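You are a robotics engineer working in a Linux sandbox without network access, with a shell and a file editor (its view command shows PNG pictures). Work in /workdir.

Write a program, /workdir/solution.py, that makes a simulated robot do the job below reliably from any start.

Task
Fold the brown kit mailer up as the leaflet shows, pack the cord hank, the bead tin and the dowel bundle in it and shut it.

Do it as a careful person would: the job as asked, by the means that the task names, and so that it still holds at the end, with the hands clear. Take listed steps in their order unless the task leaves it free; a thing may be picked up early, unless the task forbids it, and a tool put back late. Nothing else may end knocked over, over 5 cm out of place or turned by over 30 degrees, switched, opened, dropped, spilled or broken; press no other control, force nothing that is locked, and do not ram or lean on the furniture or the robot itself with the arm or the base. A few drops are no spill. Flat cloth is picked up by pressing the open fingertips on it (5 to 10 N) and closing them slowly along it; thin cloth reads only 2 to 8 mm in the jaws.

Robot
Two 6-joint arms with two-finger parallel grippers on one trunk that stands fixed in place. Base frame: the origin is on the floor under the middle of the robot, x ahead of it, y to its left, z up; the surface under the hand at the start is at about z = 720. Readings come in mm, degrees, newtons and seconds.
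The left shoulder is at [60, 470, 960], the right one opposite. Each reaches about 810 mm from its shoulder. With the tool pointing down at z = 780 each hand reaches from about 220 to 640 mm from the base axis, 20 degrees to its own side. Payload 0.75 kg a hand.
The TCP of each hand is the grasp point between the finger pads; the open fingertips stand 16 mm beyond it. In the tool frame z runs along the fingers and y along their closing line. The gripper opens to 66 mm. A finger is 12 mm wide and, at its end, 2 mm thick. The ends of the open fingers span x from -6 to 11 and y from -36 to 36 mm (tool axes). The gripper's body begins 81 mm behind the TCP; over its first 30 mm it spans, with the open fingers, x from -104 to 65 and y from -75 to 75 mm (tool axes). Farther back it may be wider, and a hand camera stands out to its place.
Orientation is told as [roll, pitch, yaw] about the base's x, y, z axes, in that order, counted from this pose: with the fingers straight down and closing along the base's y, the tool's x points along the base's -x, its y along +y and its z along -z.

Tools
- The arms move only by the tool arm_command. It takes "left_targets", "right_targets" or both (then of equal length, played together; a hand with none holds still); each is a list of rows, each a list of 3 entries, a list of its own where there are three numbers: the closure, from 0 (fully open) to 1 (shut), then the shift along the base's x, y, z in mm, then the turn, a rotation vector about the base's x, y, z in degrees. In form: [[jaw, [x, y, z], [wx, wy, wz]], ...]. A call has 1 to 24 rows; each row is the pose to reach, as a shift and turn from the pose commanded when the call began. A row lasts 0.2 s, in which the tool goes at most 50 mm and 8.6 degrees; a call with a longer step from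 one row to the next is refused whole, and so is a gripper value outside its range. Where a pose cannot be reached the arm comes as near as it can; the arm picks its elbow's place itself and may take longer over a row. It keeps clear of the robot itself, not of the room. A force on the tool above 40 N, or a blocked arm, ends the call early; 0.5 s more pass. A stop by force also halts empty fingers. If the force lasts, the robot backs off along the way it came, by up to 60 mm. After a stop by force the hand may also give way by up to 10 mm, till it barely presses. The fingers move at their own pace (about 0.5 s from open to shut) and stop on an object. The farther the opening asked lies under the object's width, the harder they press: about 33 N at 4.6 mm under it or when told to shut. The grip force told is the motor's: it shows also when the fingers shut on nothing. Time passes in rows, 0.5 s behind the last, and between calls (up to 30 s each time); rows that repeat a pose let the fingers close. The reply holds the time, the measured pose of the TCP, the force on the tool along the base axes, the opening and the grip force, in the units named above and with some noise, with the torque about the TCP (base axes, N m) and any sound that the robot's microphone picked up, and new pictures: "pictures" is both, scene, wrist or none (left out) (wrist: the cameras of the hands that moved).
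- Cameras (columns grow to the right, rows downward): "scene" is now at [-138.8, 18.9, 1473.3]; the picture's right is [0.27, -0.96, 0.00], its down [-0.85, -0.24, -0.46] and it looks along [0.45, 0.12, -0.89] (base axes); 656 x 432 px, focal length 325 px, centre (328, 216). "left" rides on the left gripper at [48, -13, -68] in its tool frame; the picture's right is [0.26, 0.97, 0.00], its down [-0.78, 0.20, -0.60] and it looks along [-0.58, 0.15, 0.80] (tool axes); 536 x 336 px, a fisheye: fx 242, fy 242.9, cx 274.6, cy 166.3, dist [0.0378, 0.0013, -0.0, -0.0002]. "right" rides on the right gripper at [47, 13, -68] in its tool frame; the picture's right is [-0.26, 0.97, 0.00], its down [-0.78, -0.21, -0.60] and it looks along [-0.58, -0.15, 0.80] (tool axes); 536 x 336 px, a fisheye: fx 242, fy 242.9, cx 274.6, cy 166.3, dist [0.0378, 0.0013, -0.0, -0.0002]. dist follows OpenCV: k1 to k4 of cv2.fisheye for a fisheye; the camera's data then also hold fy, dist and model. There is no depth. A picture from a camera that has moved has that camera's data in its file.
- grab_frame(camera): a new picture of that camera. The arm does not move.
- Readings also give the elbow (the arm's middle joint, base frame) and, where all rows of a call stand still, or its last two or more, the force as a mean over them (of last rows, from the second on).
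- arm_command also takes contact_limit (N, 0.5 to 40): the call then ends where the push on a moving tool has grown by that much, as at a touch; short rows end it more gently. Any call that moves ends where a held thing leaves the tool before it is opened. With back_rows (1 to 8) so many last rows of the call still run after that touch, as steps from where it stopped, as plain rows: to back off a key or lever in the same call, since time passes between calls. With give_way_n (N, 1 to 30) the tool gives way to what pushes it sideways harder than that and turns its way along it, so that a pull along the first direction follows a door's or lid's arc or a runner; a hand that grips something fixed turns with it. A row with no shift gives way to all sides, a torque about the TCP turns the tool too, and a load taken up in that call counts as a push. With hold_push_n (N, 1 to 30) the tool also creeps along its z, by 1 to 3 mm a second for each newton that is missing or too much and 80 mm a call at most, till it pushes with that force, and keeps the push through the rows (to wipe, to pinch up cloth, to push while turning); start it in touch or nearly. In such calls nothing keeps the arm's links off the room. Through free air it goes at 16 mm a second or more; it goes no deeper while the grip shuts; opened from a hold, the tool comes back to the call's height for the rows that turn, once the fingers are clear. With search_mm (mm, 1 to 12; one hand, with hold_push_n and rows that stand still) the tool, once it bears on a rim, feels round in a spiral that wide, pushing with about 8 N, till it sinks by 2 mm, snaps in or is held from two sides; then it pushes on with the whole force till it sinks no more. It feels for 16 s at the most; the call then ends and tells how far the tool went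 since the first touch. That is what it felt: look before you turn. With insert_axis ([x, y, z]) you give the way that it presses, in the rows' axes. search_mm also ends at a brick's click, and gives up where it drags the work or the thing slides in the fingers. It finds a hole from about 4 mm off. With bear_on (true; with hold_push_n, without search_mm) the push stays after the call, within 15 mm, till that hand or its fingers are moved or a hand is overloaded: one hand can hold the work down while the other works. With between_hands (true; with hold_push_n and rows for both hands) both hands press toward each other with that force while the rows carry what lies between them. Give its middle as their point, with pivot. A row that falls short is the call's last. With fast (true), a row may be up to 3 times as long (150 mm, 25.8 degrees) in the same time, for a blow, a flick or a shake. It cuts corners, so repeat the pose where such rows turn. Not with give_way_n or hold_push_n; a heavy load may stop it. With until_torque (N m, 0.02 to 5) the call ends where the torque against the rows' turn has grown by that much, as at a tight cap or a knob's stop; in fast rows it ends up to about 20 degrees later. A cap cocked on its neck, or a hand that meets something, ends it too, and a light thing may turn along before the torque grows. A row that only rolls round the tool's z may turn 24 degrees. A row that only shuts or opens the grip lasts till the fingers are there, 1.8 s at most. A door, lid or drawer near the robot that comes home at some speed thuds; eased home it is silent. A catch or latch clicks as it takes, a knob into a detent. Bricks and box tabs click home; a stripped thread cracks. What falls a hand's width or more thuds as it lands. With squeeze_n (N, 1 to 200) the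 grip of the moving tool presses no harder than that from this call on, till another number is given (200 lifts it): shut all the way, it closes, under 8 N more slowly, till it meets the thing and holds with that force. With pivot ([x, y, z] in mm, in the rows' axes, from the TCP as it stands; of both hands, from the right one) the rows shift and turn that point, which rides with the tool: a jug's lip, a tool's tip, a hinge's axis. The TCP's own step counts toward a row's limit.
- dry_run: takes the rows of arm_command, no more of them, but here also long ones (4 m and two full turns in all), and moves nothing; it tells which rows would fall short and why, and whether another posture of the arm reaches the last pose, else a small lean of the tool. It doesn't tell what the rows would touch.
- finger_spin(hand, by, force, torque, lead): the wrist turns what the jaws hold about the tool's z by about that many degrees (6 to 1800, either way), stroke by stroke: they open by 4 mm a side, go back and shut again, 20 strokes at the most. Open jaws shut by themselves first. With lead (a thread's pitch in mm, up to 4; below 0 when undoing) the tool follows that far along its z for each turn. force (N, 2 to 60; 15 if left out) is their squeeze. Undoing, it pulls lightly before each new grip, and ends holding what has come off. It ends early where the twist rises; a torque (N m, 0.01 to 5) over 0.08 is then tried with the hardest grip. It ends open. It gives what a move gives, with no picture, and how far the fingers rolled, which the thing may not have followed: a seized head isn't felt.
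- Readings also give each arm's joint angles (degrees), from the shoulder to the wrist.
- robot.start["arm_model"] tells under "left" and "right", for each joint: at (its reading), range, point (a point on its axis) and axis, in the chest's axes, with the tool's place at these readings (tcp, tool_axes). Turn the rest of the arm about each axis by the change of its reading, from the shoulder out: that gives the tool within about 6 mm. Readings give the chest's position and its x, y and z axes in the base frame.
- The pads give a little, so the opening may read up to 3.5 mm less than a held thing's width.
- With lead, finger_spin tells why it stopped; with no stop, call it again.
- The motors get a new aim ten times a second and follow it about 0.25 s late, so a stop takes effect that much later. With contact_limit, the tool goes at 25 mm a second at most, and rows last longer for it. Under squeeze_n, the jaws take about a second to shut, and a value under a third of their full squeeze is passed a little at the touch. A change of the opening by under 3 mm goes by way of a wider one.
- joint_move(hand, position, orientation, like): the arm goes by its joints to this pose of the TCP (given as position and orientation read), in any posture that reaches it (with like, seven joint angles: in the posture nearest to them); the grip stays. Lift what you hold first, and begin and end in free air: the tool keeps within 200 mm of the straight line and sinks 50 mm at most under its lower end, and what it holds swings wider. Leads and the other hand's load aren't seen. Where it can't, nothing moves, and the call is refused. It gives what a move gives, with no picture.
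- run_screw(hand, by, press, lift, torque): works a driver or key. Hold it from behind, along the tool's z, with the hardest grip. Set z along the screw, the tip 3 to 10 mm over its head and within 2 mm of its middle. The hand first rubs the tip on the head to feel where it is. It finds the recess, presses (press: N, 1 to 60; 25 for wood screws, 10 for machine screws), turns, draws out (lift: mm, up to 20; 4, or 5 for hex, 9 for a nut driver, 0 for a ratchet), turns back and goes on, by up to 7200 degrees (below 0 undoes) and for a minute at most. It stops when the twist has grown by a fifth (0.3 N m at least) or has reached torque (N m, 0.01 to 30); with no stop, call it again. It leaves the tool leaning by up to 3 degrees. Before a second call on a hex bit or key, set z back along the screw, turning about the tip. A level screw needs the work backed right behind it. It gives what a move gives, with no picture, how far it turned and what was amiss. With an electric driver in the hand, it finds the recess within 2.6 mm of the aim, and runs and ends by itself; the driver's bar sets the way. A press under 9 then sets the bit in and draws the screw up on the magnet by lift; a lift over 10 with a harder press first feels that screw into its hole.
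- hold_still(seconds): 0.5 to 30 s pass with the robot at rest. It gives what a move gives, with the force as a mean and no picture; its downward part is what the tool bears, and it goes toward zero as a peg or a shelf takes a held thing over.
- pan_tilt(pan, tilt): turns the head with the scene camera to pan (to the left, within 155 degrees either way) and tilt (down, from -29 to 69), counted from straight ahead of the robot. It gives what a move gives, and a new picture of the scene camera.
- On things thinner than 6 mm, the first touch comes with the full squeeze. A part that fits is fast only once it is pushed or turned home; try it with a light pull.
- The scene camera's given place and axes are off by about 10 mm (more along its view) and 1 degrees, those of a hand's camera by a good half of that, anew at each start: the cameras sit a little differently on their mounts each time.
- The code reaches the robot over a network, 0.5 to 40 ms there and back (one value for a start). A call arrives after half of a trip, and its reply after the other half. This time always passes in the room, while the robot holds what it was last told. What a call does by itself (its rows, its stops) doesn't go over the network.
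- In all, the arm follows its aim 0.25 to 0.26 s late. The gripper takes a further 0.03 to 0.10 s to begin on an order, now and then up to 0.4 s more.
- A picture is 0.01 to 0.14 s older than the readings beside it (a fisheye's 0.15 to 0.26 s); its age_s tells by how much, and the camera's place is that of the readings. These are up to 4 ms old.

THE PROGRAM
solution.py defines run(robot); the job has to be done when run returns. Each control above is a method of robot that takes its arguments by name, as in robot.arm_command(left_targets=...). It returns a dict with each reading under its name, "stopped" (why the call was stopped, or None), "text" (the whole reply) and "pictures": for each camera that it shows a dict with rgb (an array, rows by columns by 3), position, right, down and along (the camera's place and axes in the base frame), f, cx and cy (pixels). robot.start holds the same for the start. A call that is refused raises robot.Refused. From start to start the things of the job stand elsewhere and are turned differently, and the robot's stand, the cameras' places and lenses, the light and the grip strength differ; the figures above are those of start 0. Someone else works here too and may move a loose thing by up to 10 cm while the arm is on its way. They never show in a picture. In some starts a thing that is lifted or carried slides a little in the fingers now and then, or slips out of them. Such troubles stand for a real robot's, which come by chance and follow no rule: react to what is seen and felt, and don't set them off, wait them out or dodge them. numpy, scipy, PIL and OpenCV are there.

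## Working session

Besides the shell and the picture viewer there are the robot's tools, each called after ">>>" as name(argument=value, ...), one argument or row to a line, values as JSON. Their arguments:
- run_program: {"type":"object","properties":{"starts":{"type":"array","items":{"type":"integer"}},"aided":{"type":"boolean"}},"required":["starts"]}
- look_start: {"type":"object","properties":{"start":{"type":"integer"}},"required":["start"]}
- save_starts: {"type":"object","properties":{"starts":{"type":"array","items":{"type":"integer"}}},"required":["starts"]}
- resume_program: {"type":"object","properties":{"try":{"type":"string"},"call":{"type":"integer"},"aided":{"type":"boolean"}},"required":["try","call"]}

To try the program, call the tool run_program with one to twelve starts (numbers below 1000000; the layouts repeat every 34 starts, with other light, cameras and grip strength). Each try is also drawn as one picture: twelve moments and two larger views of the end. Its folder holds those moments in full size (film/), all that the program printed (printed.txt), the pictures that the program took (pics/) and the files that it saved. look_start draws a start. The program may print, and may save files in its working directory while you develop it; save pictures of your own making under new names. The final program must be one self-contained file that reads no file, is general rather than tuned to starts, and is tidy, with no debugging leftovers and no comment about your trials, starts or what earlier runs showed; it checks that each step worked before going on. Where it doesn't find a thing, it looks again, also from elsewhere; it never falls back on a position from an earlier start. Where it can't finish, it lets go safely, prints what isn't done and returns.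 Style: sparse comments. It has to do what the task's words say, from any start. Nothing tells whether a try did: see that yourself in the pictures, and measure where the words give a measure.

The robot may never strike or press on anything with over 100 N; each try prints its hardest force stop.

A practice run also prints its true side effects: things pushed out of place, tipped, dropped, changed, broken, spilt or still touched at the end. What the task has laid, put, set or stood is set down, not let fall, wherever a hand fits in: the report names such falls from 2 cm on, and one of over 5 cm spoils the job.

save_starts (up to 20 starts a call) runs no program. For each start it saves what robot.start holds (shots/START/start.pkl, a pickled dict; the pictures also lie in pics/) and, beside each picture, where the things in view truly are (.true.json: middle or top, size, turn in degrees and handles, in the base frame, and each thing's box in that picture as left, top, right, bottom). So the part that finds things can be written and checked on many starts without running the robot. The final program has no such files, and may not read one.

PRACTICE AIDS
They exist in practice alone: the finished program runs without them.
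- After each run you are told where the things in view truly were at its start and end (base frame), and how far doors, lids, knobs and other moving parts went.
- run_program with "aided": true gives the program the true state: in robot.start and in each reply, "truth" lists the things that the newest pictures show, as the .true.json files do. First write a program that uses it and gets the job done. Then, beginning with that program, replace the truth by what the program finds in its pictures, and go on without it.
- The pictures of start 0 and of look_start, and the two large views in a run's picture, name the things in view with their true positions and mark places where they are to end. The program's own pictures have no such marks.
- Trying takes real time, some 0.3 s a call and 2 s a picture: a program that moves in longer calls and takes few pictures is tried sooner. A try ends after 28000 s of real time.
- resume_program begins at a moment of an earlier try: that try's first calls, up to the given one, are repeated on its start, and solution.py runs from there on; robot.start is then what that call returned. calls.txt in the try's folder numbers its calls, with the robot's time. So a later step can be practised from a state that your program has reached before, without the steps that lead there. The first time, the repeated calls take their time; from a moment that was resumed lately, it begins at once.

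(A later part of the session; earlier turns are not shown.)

```bash
cd /workdir; cat src/d_bench.py src/f_pack.py src/g_job.py
```

```text
# ---------------------------------------------------------------- getting about

OUT = vec(0, 1, 0)
DECK, TRUNK = (168., 880.), 132.  # the robot itself: front edge and top of its deck, front of its trunk


def attitude(side, lean=0., pitch=0., roll=0.):
    """Tool axes in the box frame. lean: fingers toward the box's middle; pitch: fingers toward the lid."""
    return rx(-side * lean) @ ry(-pitch) @ rz(-side * roll) @ DOWN


def shifted(way, by, jaw=None):
    return Way(way.p + by, way.R, way.jaw if jaw is None else jaw)


class Bench:
    """The two hands, what is known of the mailer and the things, and ways to move among them."""

    def __init__(self, robot):
        self.robot, self.hands = robot, Hands(robot)
        self.box, self.angles, self.places = None, dict.fromkeys(PANELS, 0.), {}
        self.far, self.scene_pose = 600., None

    def pose(self, hand, at, lean=0., pitch=0., roll=0., jaw=0., push=(0, 0, 0), finger=None):
        """A waypoint from box coordinates whose y counts toward that hand's side.
        finger: a direction; the fingertip that lies that way goes to the place, not the point between them."""
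        flip = vec(1, SIDE[hand], 1)
        at, R = flip * at, attitude(SIDE[hand], lean, pitch, roll)
        if finger is not None:
            at = at - R[:, 1] * np.sign(R[:, 1] @ (flip * finger)) * jaw / 2
        return Way(self.box(at), self.box.R @ R, jaw, self.box.R @ (flip * push))

    def tip(self, hand, finger=None):
        """Where the hand is, in the terms of pose."""
        arm, flip = self.hands[hand], vec(1, SIDE[hand], 1)
        p, R = arm.pose()
        if finger is not None:
            p = p + R[:, 1] * np.sign(R[:, 1] @ self.box.R @ (flip * finger)) * arm.jaw / 2
        return self.box.local(p) * flip

    def station(self, hand):
        return self.pose(hand, (-75, 143, 177), 35, 0, 30, 66)

    def obstacles(self, hand, *others):
        ways = [self.hands[OTHER[hand]].here(), *others]
        return cKDTree(np.vstack([card_points(self.box, self.angles)] + [hand_points(w) for w in ways]))

    def room(self, ways, obstacles, floor=0., load=None):
        """How near the hand comes to the obstacles, the robot, the floor and what stands behind the work."""
        points = np.vstack([hand_points(w, load) for w in ways])
        x, z = points[:, 0], points[:, 2]
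        robot = np.minimum(np.hypot(np.maximum(x - DECK[0], 0), np.maximum(z - DECK[1], 0)), x - TRUNK) - 8
        return min(obstacles.query(points, distance_upper_bound=30)[0].min(), robot.min(), 30,
                   z.min() - TABLE - floor, (self.far + 15 + .7 * (z - TABLE) - x).min())

    def route(self, hand, goal, others):
        arm = self.hands[hand]
        if arm.margin(goal.p, goal.R) < 0:
            raise Trouble("a place is out of the %s hand's reach" % hand)
        here, obstacles = arm.here(), self.obstacles(hand, *others)
        load = SIZES.get(self.hands.carrying) if arm.jaw < 1 else None

        def room(ways):
            return self.room(ways, obstacles, 15, load)

        def raised(way, by):
            return shifted(way, by * unit(UP - way.R[:, 2]), way.jaw)

        aside = Way(*self.pose(hand, (-30, 250, 170), 15)[:2], goal.jaw)
        wanted, best = min(16, room([here]) - 1, room([goal]) - 1), (-np.inf, None)
        for vias in ([], [raised(here, 50)], [raised(goal, 50)], [raised(here, 70), raised(goal, 70)],
                     [raised(here, 50), aside._replace(R=here.R), aside._replace(R=goal.R), raised(goal, 50)],
                     [raised(here, 70), aside, raised(goal, 70)]):
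            if all(arm.margin(w.p, w.R) > 1 for w in vias):
                path = arm.sweep(vias + [goal])
                best = max(best, (room(path), path), key=lambda option: option[0])
                if best[0] >= wanted:
                    break
        return best[1]

    def travel(self, goals, **options):
        paths = {h: self.route(h, w, [v for k, v in goals.items() if k != h]) for h, w in goals.items()}
        n = max(map(len, paths.values()))
        self.hands.move({h: p + p[-1:] * (n - len(p)) for h, p in paths.items()}, step=48, swing=8.4, free=.3, **options)

    def hold(self, hand, at, lean, pitch=0., roll=0., force=15., high=32., also=None):
        """Pins the card to the table with the shut fingertips. also: where the other hand goes meanwhile."""
        def over(z, push=0.):
            return self.pose(hand, (*at, z), lean, pitch, roll, push=(0, 0, -push))
        self.travel({hand: over(high), **({OTHER[hand]: also} if also else {})})
        self.hands.go(hand, over(10), free=.6)
        self.hands.go(hand, over(3), over(3, force), step=4)

    def lift(self, hand, by, jaw=None):
        way = shifted(self.hands[hand].here(), 0)
        self.hands.go(hand, way, shifted(way, self.box.R @ (vec(1, SIDE[hand], 1) * by), jaw), step=20)

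    def withdraw(self):
        """Lets go of everything and draws the hands back along their fingers."""
        self.hands.carrying = None
        for hand, arm in self.hands.arms.items():
            way = Way(*arm.pose(), min(66, arm.gap + 14) if arm.gap > 1.5 else 0)
            for back in (70 * unit(.4 * UP - way.R[:, 2]), 50 * UP, 20 * UP):
                try:
                    self.hands.go(hand, way, way, shifted(way, back), step=20, squeeze_n=33)
                    break
                except Trouble:
                    way = Way(*arm.pose(), way.jaw)

    # ------------------------------------------------------------ looking

    def look_down(self):
        view = self.hands.look('scene')
        view.p, view.R = self.scene_pose
        return view

    def views(self, goals):
        self.travel(goals, rest=1, pictures='wrist')
        return [View(self.hands.reply['pictures'][h], self.hands[h]) for h in goals]

    def observe(self, *changed, hands=SIDE):
        """Finds the mailer anew, and the angles of the panels that may have changed."""
        views = self.views({h: self.station(h) for h in hands}) + [self.look_down()]
        self.box, self.angles = self.fit(views, changed)

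    def find_blank(self):
        self.hands.move({h: [Way(vec(330, 330 * SIDE[h], 950), DOWN, 66)] for h in SIDE}, free=.6)
        for pan, tilt in ((0, 58), (15, 64), (-15, 52), (0, 68)):
            view = View(self.hands.take(self.robot.pan_tilt(pan=pan, tilt=tilt))['pictures']['scene'])
            score, self.box, _ = search_blank(view, (330, 0), 280, np.arange(-60, 61, 3))
            if score > .4:
                return view
        raise Trouble('the flat mailer is not to be seen')

    def calibrate(self):
        """The blank serves as the pattern for setting both arms and all cameras in one frame."""
        scene, views, matches = self.find_blank(), {h: [] for h in SIDE}, []
        for at, *angles in (((0, 130, 150), 30, -10, 0), ((-10, 125, 90), 50, 0, 0), ((40, 130, 120), 15, 0, 90),
                            ((100, 120, 130), 20, 10, 120), ((10, 170, 70), 25, 20, 70), ((-20, 110, 110), 10, -15, 30),
                            ((-30, 143, 177), 35, 0, 30)):
            goals = {}
            for h in SIDE:
                for out in range(0, 200, 15):
                    tip, R = self.pose(h, at, *angles)[:2]
                    way = Way(tip + out * unit(vec(-.3, SIDE[h], 0)), R, 66)
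                    way.p[0] += max(0, DECK[0] + 15 - hand_points(way)[:, 0].min())
                    if self.hands[h].margin(way.p, R) > 6:
                        goals[h] = way
                        break
            try:
                seen = self.views(goals) if goals else ()
            except Trouble:
                continue
            for view in seen:
                views[view.arm.name].append(view)
                matches.append((view, match_blank(view, self.box)))
        matches = [m for m in matches if m[1]]
        if min(sum(view.arm.name == h for view, _ in matches) for h in SIDE) < 3:
            raise Trouble("the hands' cameras do not make out the blank")
        seen = self.box
        self.box, misses = solve_calibration(self.hands, seen, matches, [match_fingers(views[h]) for h in SIDE])
        if np.sort(misses)[-2] > 4:
            raise Trouble('the pictures of the blank do not agree')
        back = self.box.R @ seen.R.T
        self.scene_pose = fit_camera(scene, self.box, (self.box.origin + back @ (scene.p - seen.origin), back @ scene.R), (5, 3, 3))[0]
        self.far = max(580, self.box(np.c_[OUTLINE, OUTLINE[:, 0] * 0])[:, 0].max())
        return [view.replaced() for h in SIDE for view in views[h]]


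# ---------------------------------------------------------------- packing

GRIP_HEIGHT = 11.
# Where a thing goes in the box, its turn there, and how the hand tilts to get by the lid and the walls.
SLOTS_IN_BOX = {'bead tin': ((23, -45), (0, 180), rx(-12)), 'cord hank': ((23, 23), (90, -90), ry(-28)),
                'dowel bundle': ((-17, 0), (90, -90), ry(-4))}


def footprint(name, place, rim=0.):
    half = np.array(SIZES[name][:2]) / 2 + rim
    points = np.unique(block((0, -half[0], half[0], -half[1], half[1]), (0, -half[0], half[0], -half[1], half[1]), 8), axis=0)
    return place(points[np.hypot(*points[:, :2].T) < half[0] + 1] if name == 'bead tin' else points)


def grip_on(centre, R, jaw=0., back=0.):
    return Way(centre + (6 - back) * R[:, 2], R, jaw)


class Packer(Folder):
    def grips(self, hand, name, tilts):
        """Ways to take a thing, the best first: (worth, tilt along it, its turn, tool axes)."""
        arm, place, found = self.hands[hand], self.places[name], []
        centre, jaw, obstacles = place(0, 0, GRIP_HEIGHT), min(66, SIZES[name][1] + 24), self.obstacles(hand)
        near = [footprint(n, p) + 14 * UP for n, p in self.places.items() if n != name]
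        near = cKDTree(np.vstack(near + [np.zeros((1, 3))]))
        for yaw in range(0, 360, 20) if name == 'bead tin' else (place.yaw, place.yaw + 180):
            for along in tilts:
                for across in (0, 8, -8, 16, -16):
                    R = rz(yaw) @ rx(across) @ ry(along) @ DOWN
                    ways = [grip_on(centre + abs(sin(across)) * jaw / 3 * UP, R, jaw, back) for back in (0, 45, 100)]
                    margin = min(arm.margin(w.p, w.R) for w in ways)
                    if margin > 2:
                        room = min(self.room(ways, obstacles, -20), 3 * near.query(hand_points(ways[0]))[0].min() - 9)
                        found.append((min(margin, 9) + min(room, 14) - .7 * abs(across), along, yaw, ways[0]))
                        break
        return sorted(found, key=lambda g: -g[0])

    def take(self, hand, name, plan):
        """plan gives the grip and what goes with it. It is made anew where the thing is not as last seen."""
        for _ in range(4):
            was, (way, rest) = self.places[name], plan()
            hover = shifted(way, -100 * way.R[:, 2], 66)
            self.locate(name, self.views({hand: hover}))
            now = self.places[name]
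            twist = 0 if name == 'bead tin' else wrap(now.yaw - was.yaw, 180)
            if np.linalg.norm(now.origin - was.origin) < 14 and abs(twist) < 12:
                break
        else:
            raise Trouble('the %s does not stay in its place' % name)
        way = Way(now.origin + rz(twist) @ (way.p - was.origin), rz(twist) @ way.R, way.jaw)
        self.hands.reach(hand, shifted(way, -32 * way.R[:, 2]))
        self.hands.go(hand, way, step=14, free=.6)
        self.hands.go(hand, way._replace(jaw=0), rest=4, squeeze_n=20)
        self.check_grip(hand, name)
        self.hands.carrying = name
        self.hands.go(hand, shifted(way, 42 * UP, 0), step=20)
        return rest

    def check_grip(self, hand, name):
        if not -9 < self.hands[hand].gap - SIZES[name][1] < 6:
            raise Trouble('the %s is not in the fingers' % name)

    def put(self, hand, name, way, above):
        self.travel({hand: shifted(way, above)})
        self.hands.reach(hand, shifted(way, above * .8))
        self.check_grip(hand, name)
        self.hands.go(hand, way, step=16, free=.6)
        self.check_grip(hand, name)
        self.hands.carrying = None
        jaw = self.hands[hand].gap + 8
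        self.hands.go(hand, way._replace(jaw=jaw), rest=2)
        self.hands.go(hand, shifted(way, above, jaw), step=25)

    def hand_for(self, name):
        return 'left' if self.places[name].y > 0 else 'right'

    def pack(self, name):
        hand = self.hand_for(name)
        arm, obstacles, (at, yaws, tilt) = self.hands[hand], self.obstacles(hand), SLOTS_IN_BOX[name]
        width, height = SIZES[name][1:]
        centre = self.box(*at, CARD + GRIP_HEIGHT + 1 + np.hypot(*tilt[:2, 2]) * (width - height / 2) / 2)
        ends = []
        for along in range(-32, 33, 4):
            for yaw in yaws:
                R = tilt @ rz(yaw) @ ry(along) @ DOWN
                way = grip_on(centre, self.box.R @ R, width + 7)
                above = self.box.R @ vec(80 * R[0, 2] / R[2, 2] - 6, 0, 80)
                ways = [shifted(way, above * f) for f in (0, .3, .6, 1)]
                margin = min(arm.margin(w.p, w.R) for w in ways)
                if margin > 3:
                    clear = obstacles.query(np.vstack([hand_points(w) for w in ways]).reshape(-1, 3)[
                        np.vstack([hand_points(w) for w in ways])[:, 2] > TABLE + 25], distance_upper_bound=30)[0].min()
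                    ends.append((min(margin, 9) + 2 * min(clear, 9) - .1 * abs(along), along, way._replace(jaw=0), above))

        def plan():
            options = [(worth + value - .02 * np.abs(arm.joints(*grip[:2]) - arm.joints(*way[:2])).max(), grip, (way, above))
                       for worth, along, _, grip in self.grips(hand, name, {end[1] for end in ends})
                       for value, same, way, above in ends if same == along]
            if not options:
                raise Trouble('the %s is out of reach' % name)
            return max(options, key=lambda option: option[0])[1:]

        self.put(hand, name, *self.take(hand, name, plan))
        self.places[name] = Frame(*centre[:2], self.box.yaw + yaws[0])

    def park(self, name, busy):
        """Sets a thing down where the work does not need the table. busy: points that have to stay free."""
        hand = self.hand_for(name)
        arm = self.hands[hand]

        def plan():
            place = self.places[name]
            clutter = self.clutter[cKDTree(footprint(name, place, 22)).query(self.clutter)[0] > 8]
            others = [footprint(n, p, 10) for n, p in self.places.items() if n != name]
            free = cKDTree(np.vstack([busy, clutter] + others))
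            spots = []
            for x in np.arange(270, 570, 10.):
                for y in np.arange(170, 430, 10.) * SIDE[hand]:
                    for yaw in (0, 45, 90, 135) if name != 'bead tin' else (0,):
                        points = footprint(name, Frame(x, y, yaw))
                        room = min(free.query(points)[0].min(), self.far + 8 - points[:, 0].max(), points[:, 0].min() - 245)
                        stretch = np.linalg.norm((shoulder(hand) - (x, y, 0))[:2])
                        spots.append((min(room, 16) - .01 * np.hypot(x - place.x, y - place.y) - .1 * max(0, stretch - 530), x, y, yaw))
            grips = self.grips(hand, name, range(-32, 33, 8))
            for _, along, grip_yaw, grip in sorted(grips, key=lambda g: .1 * abs(g[1]) - g[0])[:12]:
                for _, x, y, yaw in sorted(spots, reverse=True)[:6]:
                    turns = [yaw, yaw + 180] if name != 'bead tin' else [grip_yaw + t for t in (0, 30, -30, 60, -60)]
                    for to in sorted(turns, key=lambda t: abs(wrap(t - grip_yaw))):
                        swing = rz(to - grip_yaw)
                        way = Way(vec(x, y, TABLE + .5) + swing @ (grip.p - place.origin), swing @ grip.R, 0)
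                        if min(arm.margin(way.p + z * UP, way.R) for z in (0, 45)) > 4:
                            return grip, (way, Frame(x, y, yaw))
            raise Trouble('the %s cannot be moved out of the way' % name)

        way, place = self.take(hand, name, plan)
        self.put(hand, name, way, 42 * UP)
        self.places[name] = place


# ---------------------------------------------------------------- the job

class Job(Packer):
    def ensure(self, what, done, act, *panels, tries=4):
        """Does a step, and again, till the pictures show it done."""
        for _ in range(tries):
            if done():
                return
            try:
                act()
            except (Trouble, self.robot.Refused) as trouble:
                print('%s: %s' % (what, trouble))
                self.withdraw()
            self.observe(*panels)
        if not done():
            raise Trouble('could not ' + what)

    def within(self, low, high, *panels):
        return lambda: all(low <= self.angles[name] <= high for name in panels)

    def slide_to(self, goal):
        slide, near = (self.carry, (20, 30, 8)) if self.angles['front'] > 70 else (self.drag, (13, 20, 6))
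        self.ensure('slide the mailer into place', lambda: (np.abs(self.box.values() - goal.values()) < near).all(), lambda: slide(goal))

    def set_up(self):
        for last in (False, False, True):
            try:
                views = self.calibrate()
                break
            except Trouble:
                if last:
                    raise
        self.survey(views)
        y = np.clip(self.box.y, -20, 20)
        self.stands = Frame(np.clip(self.box.x, 305, 345), y, 0), Frame(402, y, 0)

    def clear_table(self):
        first, second = self.stands
        blank = np.vstack([card_points(Frame(0, 0, 0), {}) - TABLE * UP]) * (1, 1, 0)
        busy = [Frame(*(self.box.values() * (1 - f) + first.values() * f))(blank[::3]) for f in np.linspace(0, 1, 6)]
        busy += [second(block((0, -150, 70, -240, 240), (0, -150, 70, -240, 240))), first(block((0, 140, 205, -175, 0), (0, 140, 205, -175, 0)))]
        busy = np.vstack(busy)
        tree = cKDTree(busy)
        for name in sorted(SIZES, key=lambda name: -SIZES[name][0]):
            def clear():
                place = self.places[name]
                stretch = np.linalg.norm((place.origin - shoulder(self.hand_for(name)))[:2])
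                return tree.query(footprint(name, place))[0].min() > 7 and stretch < 575
            self.handle(name, 'move the %s out of the way' % name, clear, lambda: self.park(name, busy))

    def handle(self, name, what, done, act):
        for _ in range(6):
            if done():
                return
            try:
                act()
            except (Trouble, self.robot.Refused) as trouble:
                print('%s: %s' % (what, trouble))
                self.withdraw()
                self.observe()
                self.locate(name, [])
        if not done():
            raise Trouble('could not ' + what)

    def raise_walls(self):
        if self.angles['back'] < 25:
            self.slide_to(self.stands[0])
        self.ensure('lift the lid', self.within(25, 100, 'back'), self.lift_lid, 'back', 'right wing', tries=5)
        self.slide_to(self.stands[1])
        self.ensure('raise the back wall', self.within(77, 100, 'back'), self.raise_back, 'back', 'right wing')
        self.ensure('raise the front wall', self.within(78, 100, 'front'), self.raise_front, 'front', 'right front ear')

    def turn_in_ears(self):
        for hand in ('right', 'left'):
            ears = {wall: '%s %s ear' % (hand, wall) for wall in ('back', 'front')}
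            self.ensure('turn in the %s ears' % hand, self.within(74, 100, *ears.values()),
                        lambda: self.turn_ears(hand, [wall for wall, ear in ears.items() if self.angles[ear] < 74]), *ears.values())

    def roll_sides(self):
        for hand in ('right', 'left'):
            parts = [hand + ' ' + part for part in ('outer', 'top', 'inner')]
            self.slide_to(self.stands[1])
            self.ensure('roll the %s wall' % hand, self.within(75, 105, *parts), lambda: self.roll_side(hand), *parts, tries=5)

    def packed(self, name):
        return (np.abs(self.box.local(self.places[name].origin)[:2]) < (48, 78)).all()

    def pack_things(self):
        for name in SLOTS_IN_BOX:
            self.handle(name, 'pack the ' + name, lambda: self.packed(name), lambda: (self.pack(name), self.observe()))

    def fold_flaps(self):
        for hand in SIDE:
            wing, tops = hand + ' wing', [157, 154, 151, 148]

            def fold():
                self.steady(OTHER[hand])
                if self.angles['tuck'] < 55 and self.angles[wing] < 45:
                    self.fold_tuck(hand)
                if self.angles[wing] < 88:
                    self.fold_wing(hand, tops.pop())
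                self.leave_front(OTHER[hand])

            self.ensure('fold the %s and the tuck flap' % wing, lambda: self.angles[wing] >= 88 and self.angles['tuck'] >= 55,
                        fold, 'tuck', wing)

    def shut_lid(self):
        self.ensure('shut the lid', self.within(85, 97, 'lid'), lambda: self.shut('left' if self.box.yaw < 6 else 'right'), 'lid', 'tuck')

    STEPS = [('find the mailer and the things', set_up), ('clear the table', clear_table),
             ('raise the front and back walls', raise_walls), ('turn in the ears', turn_in_ears),
             ('roll the side walls', roll_sides), ('pack the things', pack_things),
             ('fold the wings and the tuck flap', fold_flaps), ('shut the lid', shut_lid)]


def run(robot):
    job = Job(robot)
    for i, (_, step) in enumerate(Job.STEPS):
        try:
            step(job)
        except (Trouble, robot.Refused) as trouble:
            job.withdraw()
            print('Stopped: %s. Not done: %s.' % (trouble, '; '.join(what for what, _ in Job.STEPS[i:])))
            return
    print('The mailer is folded, packed and shut.')
```

```bash
cd /workdir; cat src/e_fold.py
```

```text
# ---------------------------------------------------------------- folding
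# A crease keeps a little over half of the angle that it was bent to, so flaps are bent well past square.

class Folder(Bench):
    def drag(self, goal):
        """Slides the mailer over the table with both hands pressed on it. Leaning fingers would jam."""
        hands, start, spots = self.hands, self.box, {}
        choices = [(0, 165), (30, 135)] + ([(85, 112), (170, 105)] if self.angles['back'] < 10 else [])
        for h in SIDE:
            def ease(spot):
                ways = [Way(box(spot[0], spot[1] * SIDE[h], 3), box.R @ DOWN, 0) for box in (start, goal)]
                return min(min(hands[h].margin(w.p, w.R), (w.p[0] - 255) / 2, 8) for w in ways) + spot[1] / 100
            spots[h] = max(choices, key=ease)

        def press(z, force=0., at=spots):
            return {h: [self.pose(h, (*at[h], z), push=(0, 0, -force))] for h in SIDE}

        self.travel({h: ways[0] for h, ways in press(45).items()})
        hands.move(press(10), free=.6)
        hands.move({h: press(3)[h] + press(3, 7)[h] for h in SIDE}, step=4)
        at, aim = {h: self.tip(h)[:2] for h in SIDE}, goal.values()
        marks = np.array([start.local(hands[h].pose()[0]) for h in SIDE])
        for _ in range(3):
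            self.box = Frame(*aim)
            try:
                hands.move(press(3, 7, at), step=8, swing=3)
            finally:
                now = np.array([hands[h].pose()[0] for h in SIDE])
                yaw = atan2(*(now[0] - now[1])[1::-1]) - atan2(*(marks[0] - marks[1])[1::-1])
                self.box = Frame(*(now.mean(0) - rz(yaw) @ marks.mean(0))[:2], yaw)
            miss = goal.values() - self.box.values()
            if np.abs(miss * (1, 1, 2)).max() < 5:
                break
            aim = aim + .8 * miss
        ends = {h: Way(*hands[h].pose(), 0) for h in SIDE}
        hands.move({h: [w._replace(push=-7 * UP), w, shifted(w, 30 * UP)] for h, w in ends.items()}, step=12)

    def carry(self, goal):
        """Slides the box by its front wall."""
        hand = 'left' if self.box.y > 0 else 'right'
        self.grip_front(hand)
        way, swing = self.hands[hand].here(), goal.R @ self.box.R.T
        self.hands.go(hand, Way(goal(self.box.local(way.p)), swing @ way.R), step=12, swing=3)
        self.box = goal
        self.leave_front(hand)

    def pry_start(self, hand, x, rim):
        return self.pose(hand, (x, rim + 10, 42), 6, jaw=56, finger=OUT)

    def pry(self, hand, x, crease, length, top, force):
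        """Catches the rim of a flap that lies flat and lifts it, pressing toward its crease."""
        def finger(r, z, push=(0, 0, 0)):
            return self.pose(hand, (x, crease + r, z), 6, jaw=56, push=push, finger=OUT)

        def where():
            return self.tip(hand, OUT) - (0, crease, 0)

        def arc(a, lift, down=0.):
            # The arm is stiffest along itself, so the push leans that way.
            out, up = OUT * cos(a) + UP * sin(a), UP * cos(a) - OUT * sin(a)
            return finger(radius * cos(a), ground + radius * sin(a), lift * up - force * (out - (.3, 0, 0)) - down * UP)

        self.hands.reach(hand, self.pry_start(hand, x, crease + length), finger(length + 10, 9))
        self.hands.go(hand, finger(length + 10, 0), finger(length + 10, 0, -5 * UP), step=4)
        radius, ground = length - 1, where()[2]
        if ground > 5:
            raise Trouble('the %s fingertip did not get down to the table' % hand)
        for _ in range(2):
            self.hands.go(hand, arc(0, 0, 3.5), step=3)
            x, radius, ground = where()
        if abs(radius - length) > 7:
            raise Trouble("the %s hand missed a flap's rim" % hand)
        angle, lift, first = 0., 2., [arc(0, 0)]
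        for _ in range(12):
            by = min(18, top + 3 - angle)
            self.hands.go(hand, *first, *[arc(angle + by * f / 3, lift) for f in (1, 2, 3)], step=30)
            _, r, z = where() - ground * UP
            if np.hypot(r, z) < radius - 5 - angle / 4:
                raise Trouble('a flap slid off the %s fingertip' % hand)
            angle, lift, first = atan2(z, r), np.clip(lift + .08 * (angle + by - atan2(z, r)) - .4, 0, 5), []
            if angle > top - 4:
                break
        self.lift(hand, (0, 14, 8))

    def pinch(self, hand, panel, at, angles, toward, jaw=0., push=(0, 0, 0), back=0., way_up=-1):
        """The fingertips on either face of a panel, at a point of the flat blank, pointing nearest to toward."""
        flip = vec(1, SIDE[hand], 1)
        p, R = folded(angles)[panel]
        y, z = R[:, 2] * SIDE[hand] * way_up, flip * toward
        z = unit(z - (z @ y) * y)
        return Way(self.box(p + R @ (flip * (*at, CARD / 2)) - back * z), self.box.R @ np.c_[np.cross(y, z), y, z],
                   jaw, self.box.R @ (flip * push))

    def behind_lid(self, hand, b, y=75., gap=3., radius=102.):
        lean, normal = np.interp(b, (30, 90), (57, 45)), vec(sin(b), 0, -cos(b))
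        return self.pose(hand, vec(54 + radius * cos(b), y, radius * sin(b)) + gap * normal, lean, 0,
                         atan2(sin(b), cos(b) * sin(lean)) - 180, 60, finger=normal + 1e-3 * OUT)

    def lift_lid(self):
        """Gets a finger under a wing and brings lid and back wall half up."""
        hand, other, go = 'right', 'left', self.hands.go

        def beside(y, z):
            return self.pose(hand, (174, y, z), 57, 0, -180, 60, finger=OUT)

        if self.angles['right wing'] < 10 and self.angles['back'] < 5:
            self.hold(other, (165, 40), 35, force=15, also=self.pry_start(hand, 174, 132))
            self.pry(hand, 174, 82, 50, 36, 8)
            self.angles['right wing'] = 20
            self.lift(other, (0, 10, 30))
        self.hold(other, (-5, 20), 25, 5, -90, 17, also=beside(152, 45))
        self.hands.reach(hand, beside(148, 16), beside(143, 6))
        go(hand, beside(128, 3), beside(114, 3), step=5)
        go(hand, *[self.behind_lid(hand, b, np.interp(b, (2, 18), (110, 75)), 0, np.interp(b, (10, 45), (120, 105)))
                   for b in (5, 10, 18, 30, 45, 60, 70, 80)], step=12)
        self.hands.wait(2)
        go(hand, *[self.behind_lid(hand, b) for b in (60, 45, 35)], self.behind_lid(hand, 35, 165, 10), step=20)
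        self.angles['back'] = 40
        self.lift(other, (0, 15, 28))

    def raise_back(self):
        hand, other, start = 'right', 'left', self.angles['back']
        self.hold(other, (-5, 155), 35, 0, -180, 20, also=self.behind_lid(hand, start, 175, 20))
        self.hands.go(hand, self.behind_lid(hand, start, gap=20), free=.4)
        self.hands.go(hand, *[self.behind_lid(hand, b) for b in (*np.arange(start, 150, 15), 156)], step=15)
        self.hands.wait(8)
        self.hands.go(hand, *[self.behind_lid(hand, b) for b in (140, 125, 110, 95, 82)], self.behind_lid(hand, 82, gap=10), step=25)
        self.angles['back'] = 85
        self.hands.go(hand, self.behind_lid(hand, 82, 170, 10))
        self.lift(other, (0, 20, 30))

    def raise_front(self):
        hand, other, go = 'right', 'left', self.hands.go
        ear, start = hand + ' front ear', self.angles['front']

        def pinched(b, jaw=0., back=0., force=0., bend=None):
            angles = {'front': b, ear: np.interp(b, (10, 80), (42, 25)) if bend is None else bend}
            return self.pinch(hand, ear, (-88, 112), angles, (0, -.65, -.75), jaw, force * vec(sin(b), 0, cos(b)), back)

        def beside(y, z):
            return self.pose(hand, (-88, y, z), 48, 0, 0, 30, finger=OUT)

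        def pushed(b, force=4., gap=3.):
            at = vec(-54 - 46 * cos(b) - gap * sin(b), -40, CARD / 2 + 46 * sin(b) - gap * cos(b))
            return self.pose(hand, at, 22, np.interp(b, (70, 130), (4, 14)), -90, push=force * vec(sin(b), 0, cos(b)))

        if start < 25:
            flat = self.angles[ear] < 10
            self.hold(other, (-22, 20), 40, 5, -180, also=self.pry_start(hand, -77, 139) if flat else beside(160, 45))
            if flat:
                self.pry(hand, -77, 90, 49, 45, 6)
            self.hands.reach(hand, beside(155, 35), beside(152, 10), beside(146, 4))
            go(hand, beside(118, 4), pinched(0, 30), pinched(0), step=8, rest=3, squeeze_n=15)
            if self.hands[hand].gap < 1:
                raise Trouble('the fingers missed the front ear')
            go(hand, *[pinched(b, force=4 * min(1, b / 15)) for b in (8, 15, 22, 35, 50, 65, 80)], step=10)
            self.hands.wait(3)
            go(hand, pinched(60), pinched(45, bend=20), pinched(45, 30, bend=20), pinched(45, 30, 45, bend=20), step=20)
            self.angles.update({'front': 38, ear: 20})
            start = 38
            self.lift(other, (0, 15, 28))
        entry = pushed(start, 0, 16 + 6 * cos(start))
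        entry = shifted(entry, max(0, TABLE + 10 - entry.p[2]) * UP - 8 * self.box.R[:, 0])
        self.hold(other, (12, 120), 40, 5, -180, 18, also=shifted(entry, 50 * UP))
        self.hands.reach(hand, entry)
        go(hand, *map(pushed, (*np.arange(start + 12, 150, 15), 158)), step=12)
        self.hands.wait(8)
        go(hand, *[pushed(b, 0) for b in (135, 120, 105, 90, 75)], step=25)
        self.angles['front'] = 87
        self.lift(hand, (-5, 0, 45))
        self.lift(other, (0, 20, 30))

    def turn_ears(self, hand, walls):
        other = OTHER[hand]
        for wall in walls:
            s, pitch = (1, 15) if wall == 'back' else (-1, 0)

            def pushed(e, force=1.5):
                at = s * (54 - 35 * sin(e) + 3 * cos(e)), 90 + 35 * cos(e) + 3 * sin(e), 25
                return self.pose(hand, at, 50, pitch, -180, push=force * vec(-s * cos(e), -sin(e), 0))

            def beside(x, y, z):
                return self.pose(hand, (s * x, y, z), 50, pitch, -180)

            if wall == walls[0]:
                self.hold(other, (0, 165), 35, 0, -180, 17, also=beside(80, 175, 45))
            self.hands.reach(hand, beside(80, 175, 45), beside(80, 125, 27))
            self.hands.go(hand, *map(pushed, (0, 18, 36, 54, 72, 90, 110, 128, 143)), step=15)
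            self.hands.wait(3)
            self.hands.go(hand, *[pushed(e, 0) for e in (120, 95, 70)], beside(15, 170, 45), step=25)
            self.angles['%s %s ear' % (hand, wall)] = 84
        self.lift(other, (0, 20, 30))

    def roll_side(self, hand):
        """Bends the two creases at the wall's top, rolls the inner wall over the ears and draws its tabs home."""
        other, go = OTHER[hand], self.hands.go
        names = [hand + ' ' + part for part in ('outer', 'top', 'inner')]
        outer, top, inner = (self.angles[name] for name in names)

        def under(b):
            return self.pose(hand, (0, 93.2 + 75 * cos(b), CARD / 2 + 75 * sin(b)), np.interp(b, (10, 25, 85), (43, 49, 62)),
                             push=2 * vec(0, -sin(b), cos(b)))

        def ridge(y, z, inward=0., down=0.):
            return self.pose(hand, (0, y, z), 62, push=(0, -inward, -down))

        def astride(y, z, jaw, lean, pitch, inward=0., down=0.):
            return self.pose(hand, (-4, y, z), lean, pitch, 0, jaw, (0, -inward, -down), OUT)

        def upright(b):
            return astride(93.2 + 46 * cos(b) + 1.4 * sin(b), 1.4 + 46 * sin(b), 60, 45, 0, 2.5 * sin(b), -2.5 * cos(b))

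        def gripped(z, jaw=0., down=0.):
            return self.pose(hand, (-4, 90.3, z), 2, 22, 0, jaw, (0, 0, -down))

        flat, creased = outer < 15 and top + inner < 15, outer > 30 and top > 33
        self.hold(other, (0, 36), 15, 10, 180, 17, 90,
                  astride(175, 55, 60, 45, 0) if creased else self.pry_start(hand, 0, 213) if flat else
                  self.pose(hand, (0, 235, 50), 30))
        if flat:
            self.pry(hand, 0, 155, 58, 66, 8)
        if not creased:
            self.hands.reach(hand, self.pose(hand, (0, 235, 50), 30), self.pose(hand, (0, 215, 9), 36))
            go(hand, self.pose(hand, (0, 172, 6), 39), *map(under, (10, 25, 40, 55, 70, 85, 97)), step=12)
            for force in (3, 4, 5):
                if self.tip(hand)[1] > 85:
                    go(hand, ridge(83, 75, force), step=3)
            for way in ((82, 68, 3, 3), (81, 63, 3, 10), (80, 59, 3, 18), (80, 58, 3, 21)):
                go(hand, ridge(*way), step=3)
            self.hands.wait(2)
            go(hand, ridge(82, 60, 1, 2), ridge(84, 68), ridge(110, 78), ridge(150, 85), step=20)
            self.angles.update(zip(names, (47, 48, 34)))
        go(hand, astride(165, 50, 60, 45, 0), astride(142, 34, 60, 45, 0), free=.6)
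        go(hand, *map(upright, (50, 65, 80, 89)), step=10)
        go(hand, astride(96, 47, 46, 22, 0, 2), astride(96, 40, 40, 15, 14, 2), astride(96, 32, 36, 13, 22, 2, 1),
           astride(96, 34, 22, 7, 22, 1.5), astride(95, 42, 12, 3, 22, 1), step=8, swing=5, squeeze_n=35)
        go(hand, gripped(45, 10), gripped(45), rest=3)
        if not 5 < self.hands[hand].gap < 13:
            raise Trouble('the %s inner wall did not roll over' % hand)
        self.hands.heard = ''
        go(hand, gripped(43, 0, 8), gripped(38, 0, 14), gripped(30, 0, 18), step=3)
        for z in (22, 15):
            if 'click' not in self.hands.heard:
                go(hand, gripped(z, 0, 18), step=3)
        self.angles.update(zip(names, (90, 85, 95)))
        way = Way(*self.hands[hand].pose(), 0)
        go(hand, way, way._replace(jaw=26), rest=1)
        go(hand, gripped(85, 26))
        self.seat_side(hand)
        self.lift(other, (0, 10, 85))

    def seat_side(self, hand):
        def above(z, down=0.):
            return self.pose(hand, (0, 87, z), 8, 22, push=(0, 0, -down))
        self.hands.reach(hand, above(85), above(70))
        self.hands.go(hand, above(63, 8), above(63, 15), above(63, 20), step=3, rest=4)
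        self.hands.go(hand, above(62), above(90))

    def grip_front(self, hand):
        def astride(y, z, jaw):
            return self.pose(hand, (-54 - z * cos(self.angles['front']), y, z), 28, 4, -90, jaw)
        self.travel({hand: astride(10, 100, 30)})
        self.hands.reach(hand, astride(-10, 72, 30))
        self.hands.reach(hand, astride(-25, 39, 30))
        self.hands.go(hand, astride(-25, 39, 0), rest=3, squeeze_n=33)
        if not 1 < self.hands[hand].gap < 7:
            raise Trouble('the fingers missed the front wall')

    def steady(self, hand):
        """Holds the box down by its front wall, and looks where that has put it."""
        self.grip_front(hand)
        self.hands.go(hand, self.hands[hand].here()._replace(push=-15 * UP))
        self.observe(hands=[OTHER[hand]])

    def leave_front(self, hand):
        way = shifted(self.hands[hand].here(), 0)
        self.hands.go(hand, way, way._replace(jaw=26), rest=2)
        self.hands.go(hand, shifted(way, -65 * way.R[:, 2], 26))

    def fold_tuck(self, hand):
        def pinched(t, jaw=0., back=0.):
            angles = dict(self.angles, tuck=t)
            toward = -cos(21) * OUT - sin(21) * folded(angles)['tuck'][1][:, 0]
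            return self.pinch(hand, 'tuck', (247, 62), angles, toward, jaw, back=back, way_up=1)

        start = self.angles['tuck']
        self.travel({hand: pinched(start, 44, 90)})
        self.hands.reach(hand, pinched(start, 44, 30))
        self.hands.reach(hand, pinched(start, 44))
        self.hands.go(hand, pinched(start), rest=3, squeeze_n=33)
        if not 1 < self.hands[hand].gap < 7:
            raise Trouble('the fingers missed the tuck flap')
        self.hands.go(hand, *map(pinched, (*np.arange(start + 15, 130, 15), 138)))
        self.hands.wait(2)
        self.hands.go(hand, *map(pinched, (120, 105, 90, 78)), pinched(78, 30), rest=2)
        self.hands.go(hand, pinched(78, 30, 70))
        self.angles['tuck'] = 74

    def fold_wing(self, hand, top):
        name, flip = hand + ' wing', vec(1, SIDE[hand], 1)

        def pushed(e, force=2., reach=39., gap=2.):
            p, R = folded(dict(self.angles, **{name: e}))[name]
            at = flip * (p + R @ (flip * (164, 82 + reach, -gap)))
            at[0] -= force * cos(e) * (11 if e < 90 else 3)
            return self.pose(hand, at, 65, 0, 180, push=force * R[:, 2] * flip)

        start = self.angles[name] * (self.angles[name] > 45)
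        self.travel({hand: pushed(0, 0, 120, 25) if not start else pushed(start, 0, 39, 70)})
        self.hands.reach(hand, pushed(start, 0, 39, 22))
        self.hands.go(hand, *[pushed(e) for e in (0, 20, 45, 65, 90, 110, 125, 138, top) if e >= start], step=15)
        self.hands.wait(3)
        self.hands.go(hand, *[pushed(e, 0) for e in (125, 100, 75)], pushed(75, 0, 38, 60), step=25)
        self.angles[name] = 93

    def shut(self, hand):
        """Takes lid and tuck flap between the fingers like a roof, steers the flap behind the front wall, presses."""
        flip, go = vec(1, SIDE[hand], 1), self.hands.go

        def roof(slope, tuck, back=90., wider=0.):
            half = (180 - tuck) / 2
            ridge = vec(54 + 58 * cos(back) - 104.7 * cos(slope), 55, CARD / 2 + 58 * sin(back) + 104.7 * sin(slope))
            middle = vec(cos(slope + half), 0, -sin(slope + half))
            y, z = -SIDE[hand] * vec(sin(slope + half), 0, cos(slope + half)), flip * (cos(60) * middle - sin(60) * OUT)
            return Way(self.box(flip * (ridge + 30 * cos(half) * middle)), self.box.R @ np.c_[np.cross(y, z), y, z],
                       60 * sin(half) + 3.5 + wider)

        def pressed(slope, roll, jaw, force=0.):
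            R = roof(55 - roll, 110).R
            p = self.box(flip * (54 - 74 * cos(slope) + 1.4 * sin(slope), 55, 60 + 74 * sin(slope) + 1.4 * cos(slope)))
            return Way(p - R[:, 1] * np.sign(R[:, 1] @ self.box.R[:, 0]) * jaw / 2, R, jaw, -force * UP)

        slope = 180 - self.angles['back'] - self.angles['lid']
        way = roof(slope, min(75, self.angles['tuck']), self.angles['back'], 14)
        self.travel({hand: shifted(way, -90 * way.R[:, 2])})
        self.hands.reach(hand, shifted(way, -35 * way.R[:, 2]))
        go(hand, way)
        for to, tuck in ((slope - 7, 105), (70, 108), (55, 108), (42, 110), (32, 110), (20, 110)):
            if to < slope:
                go(hand, roof(to, tuck), step=10)
        go(hand, pressed(19, 25, 50, 1), pressed(16, 10, 64, 2), step=8)
        go(hand, pressed(8, 0, 64, 3), pressed(0, 0, 64, 5), step=8)
        go(hand, pressed(0, 0, 64, 12), rest=8)
        self.angles.update(lid=90, tuck=89, back=90)
        go(hand, pressed(0, 0, 64), pressed(25, 0, 64), step=10)
```

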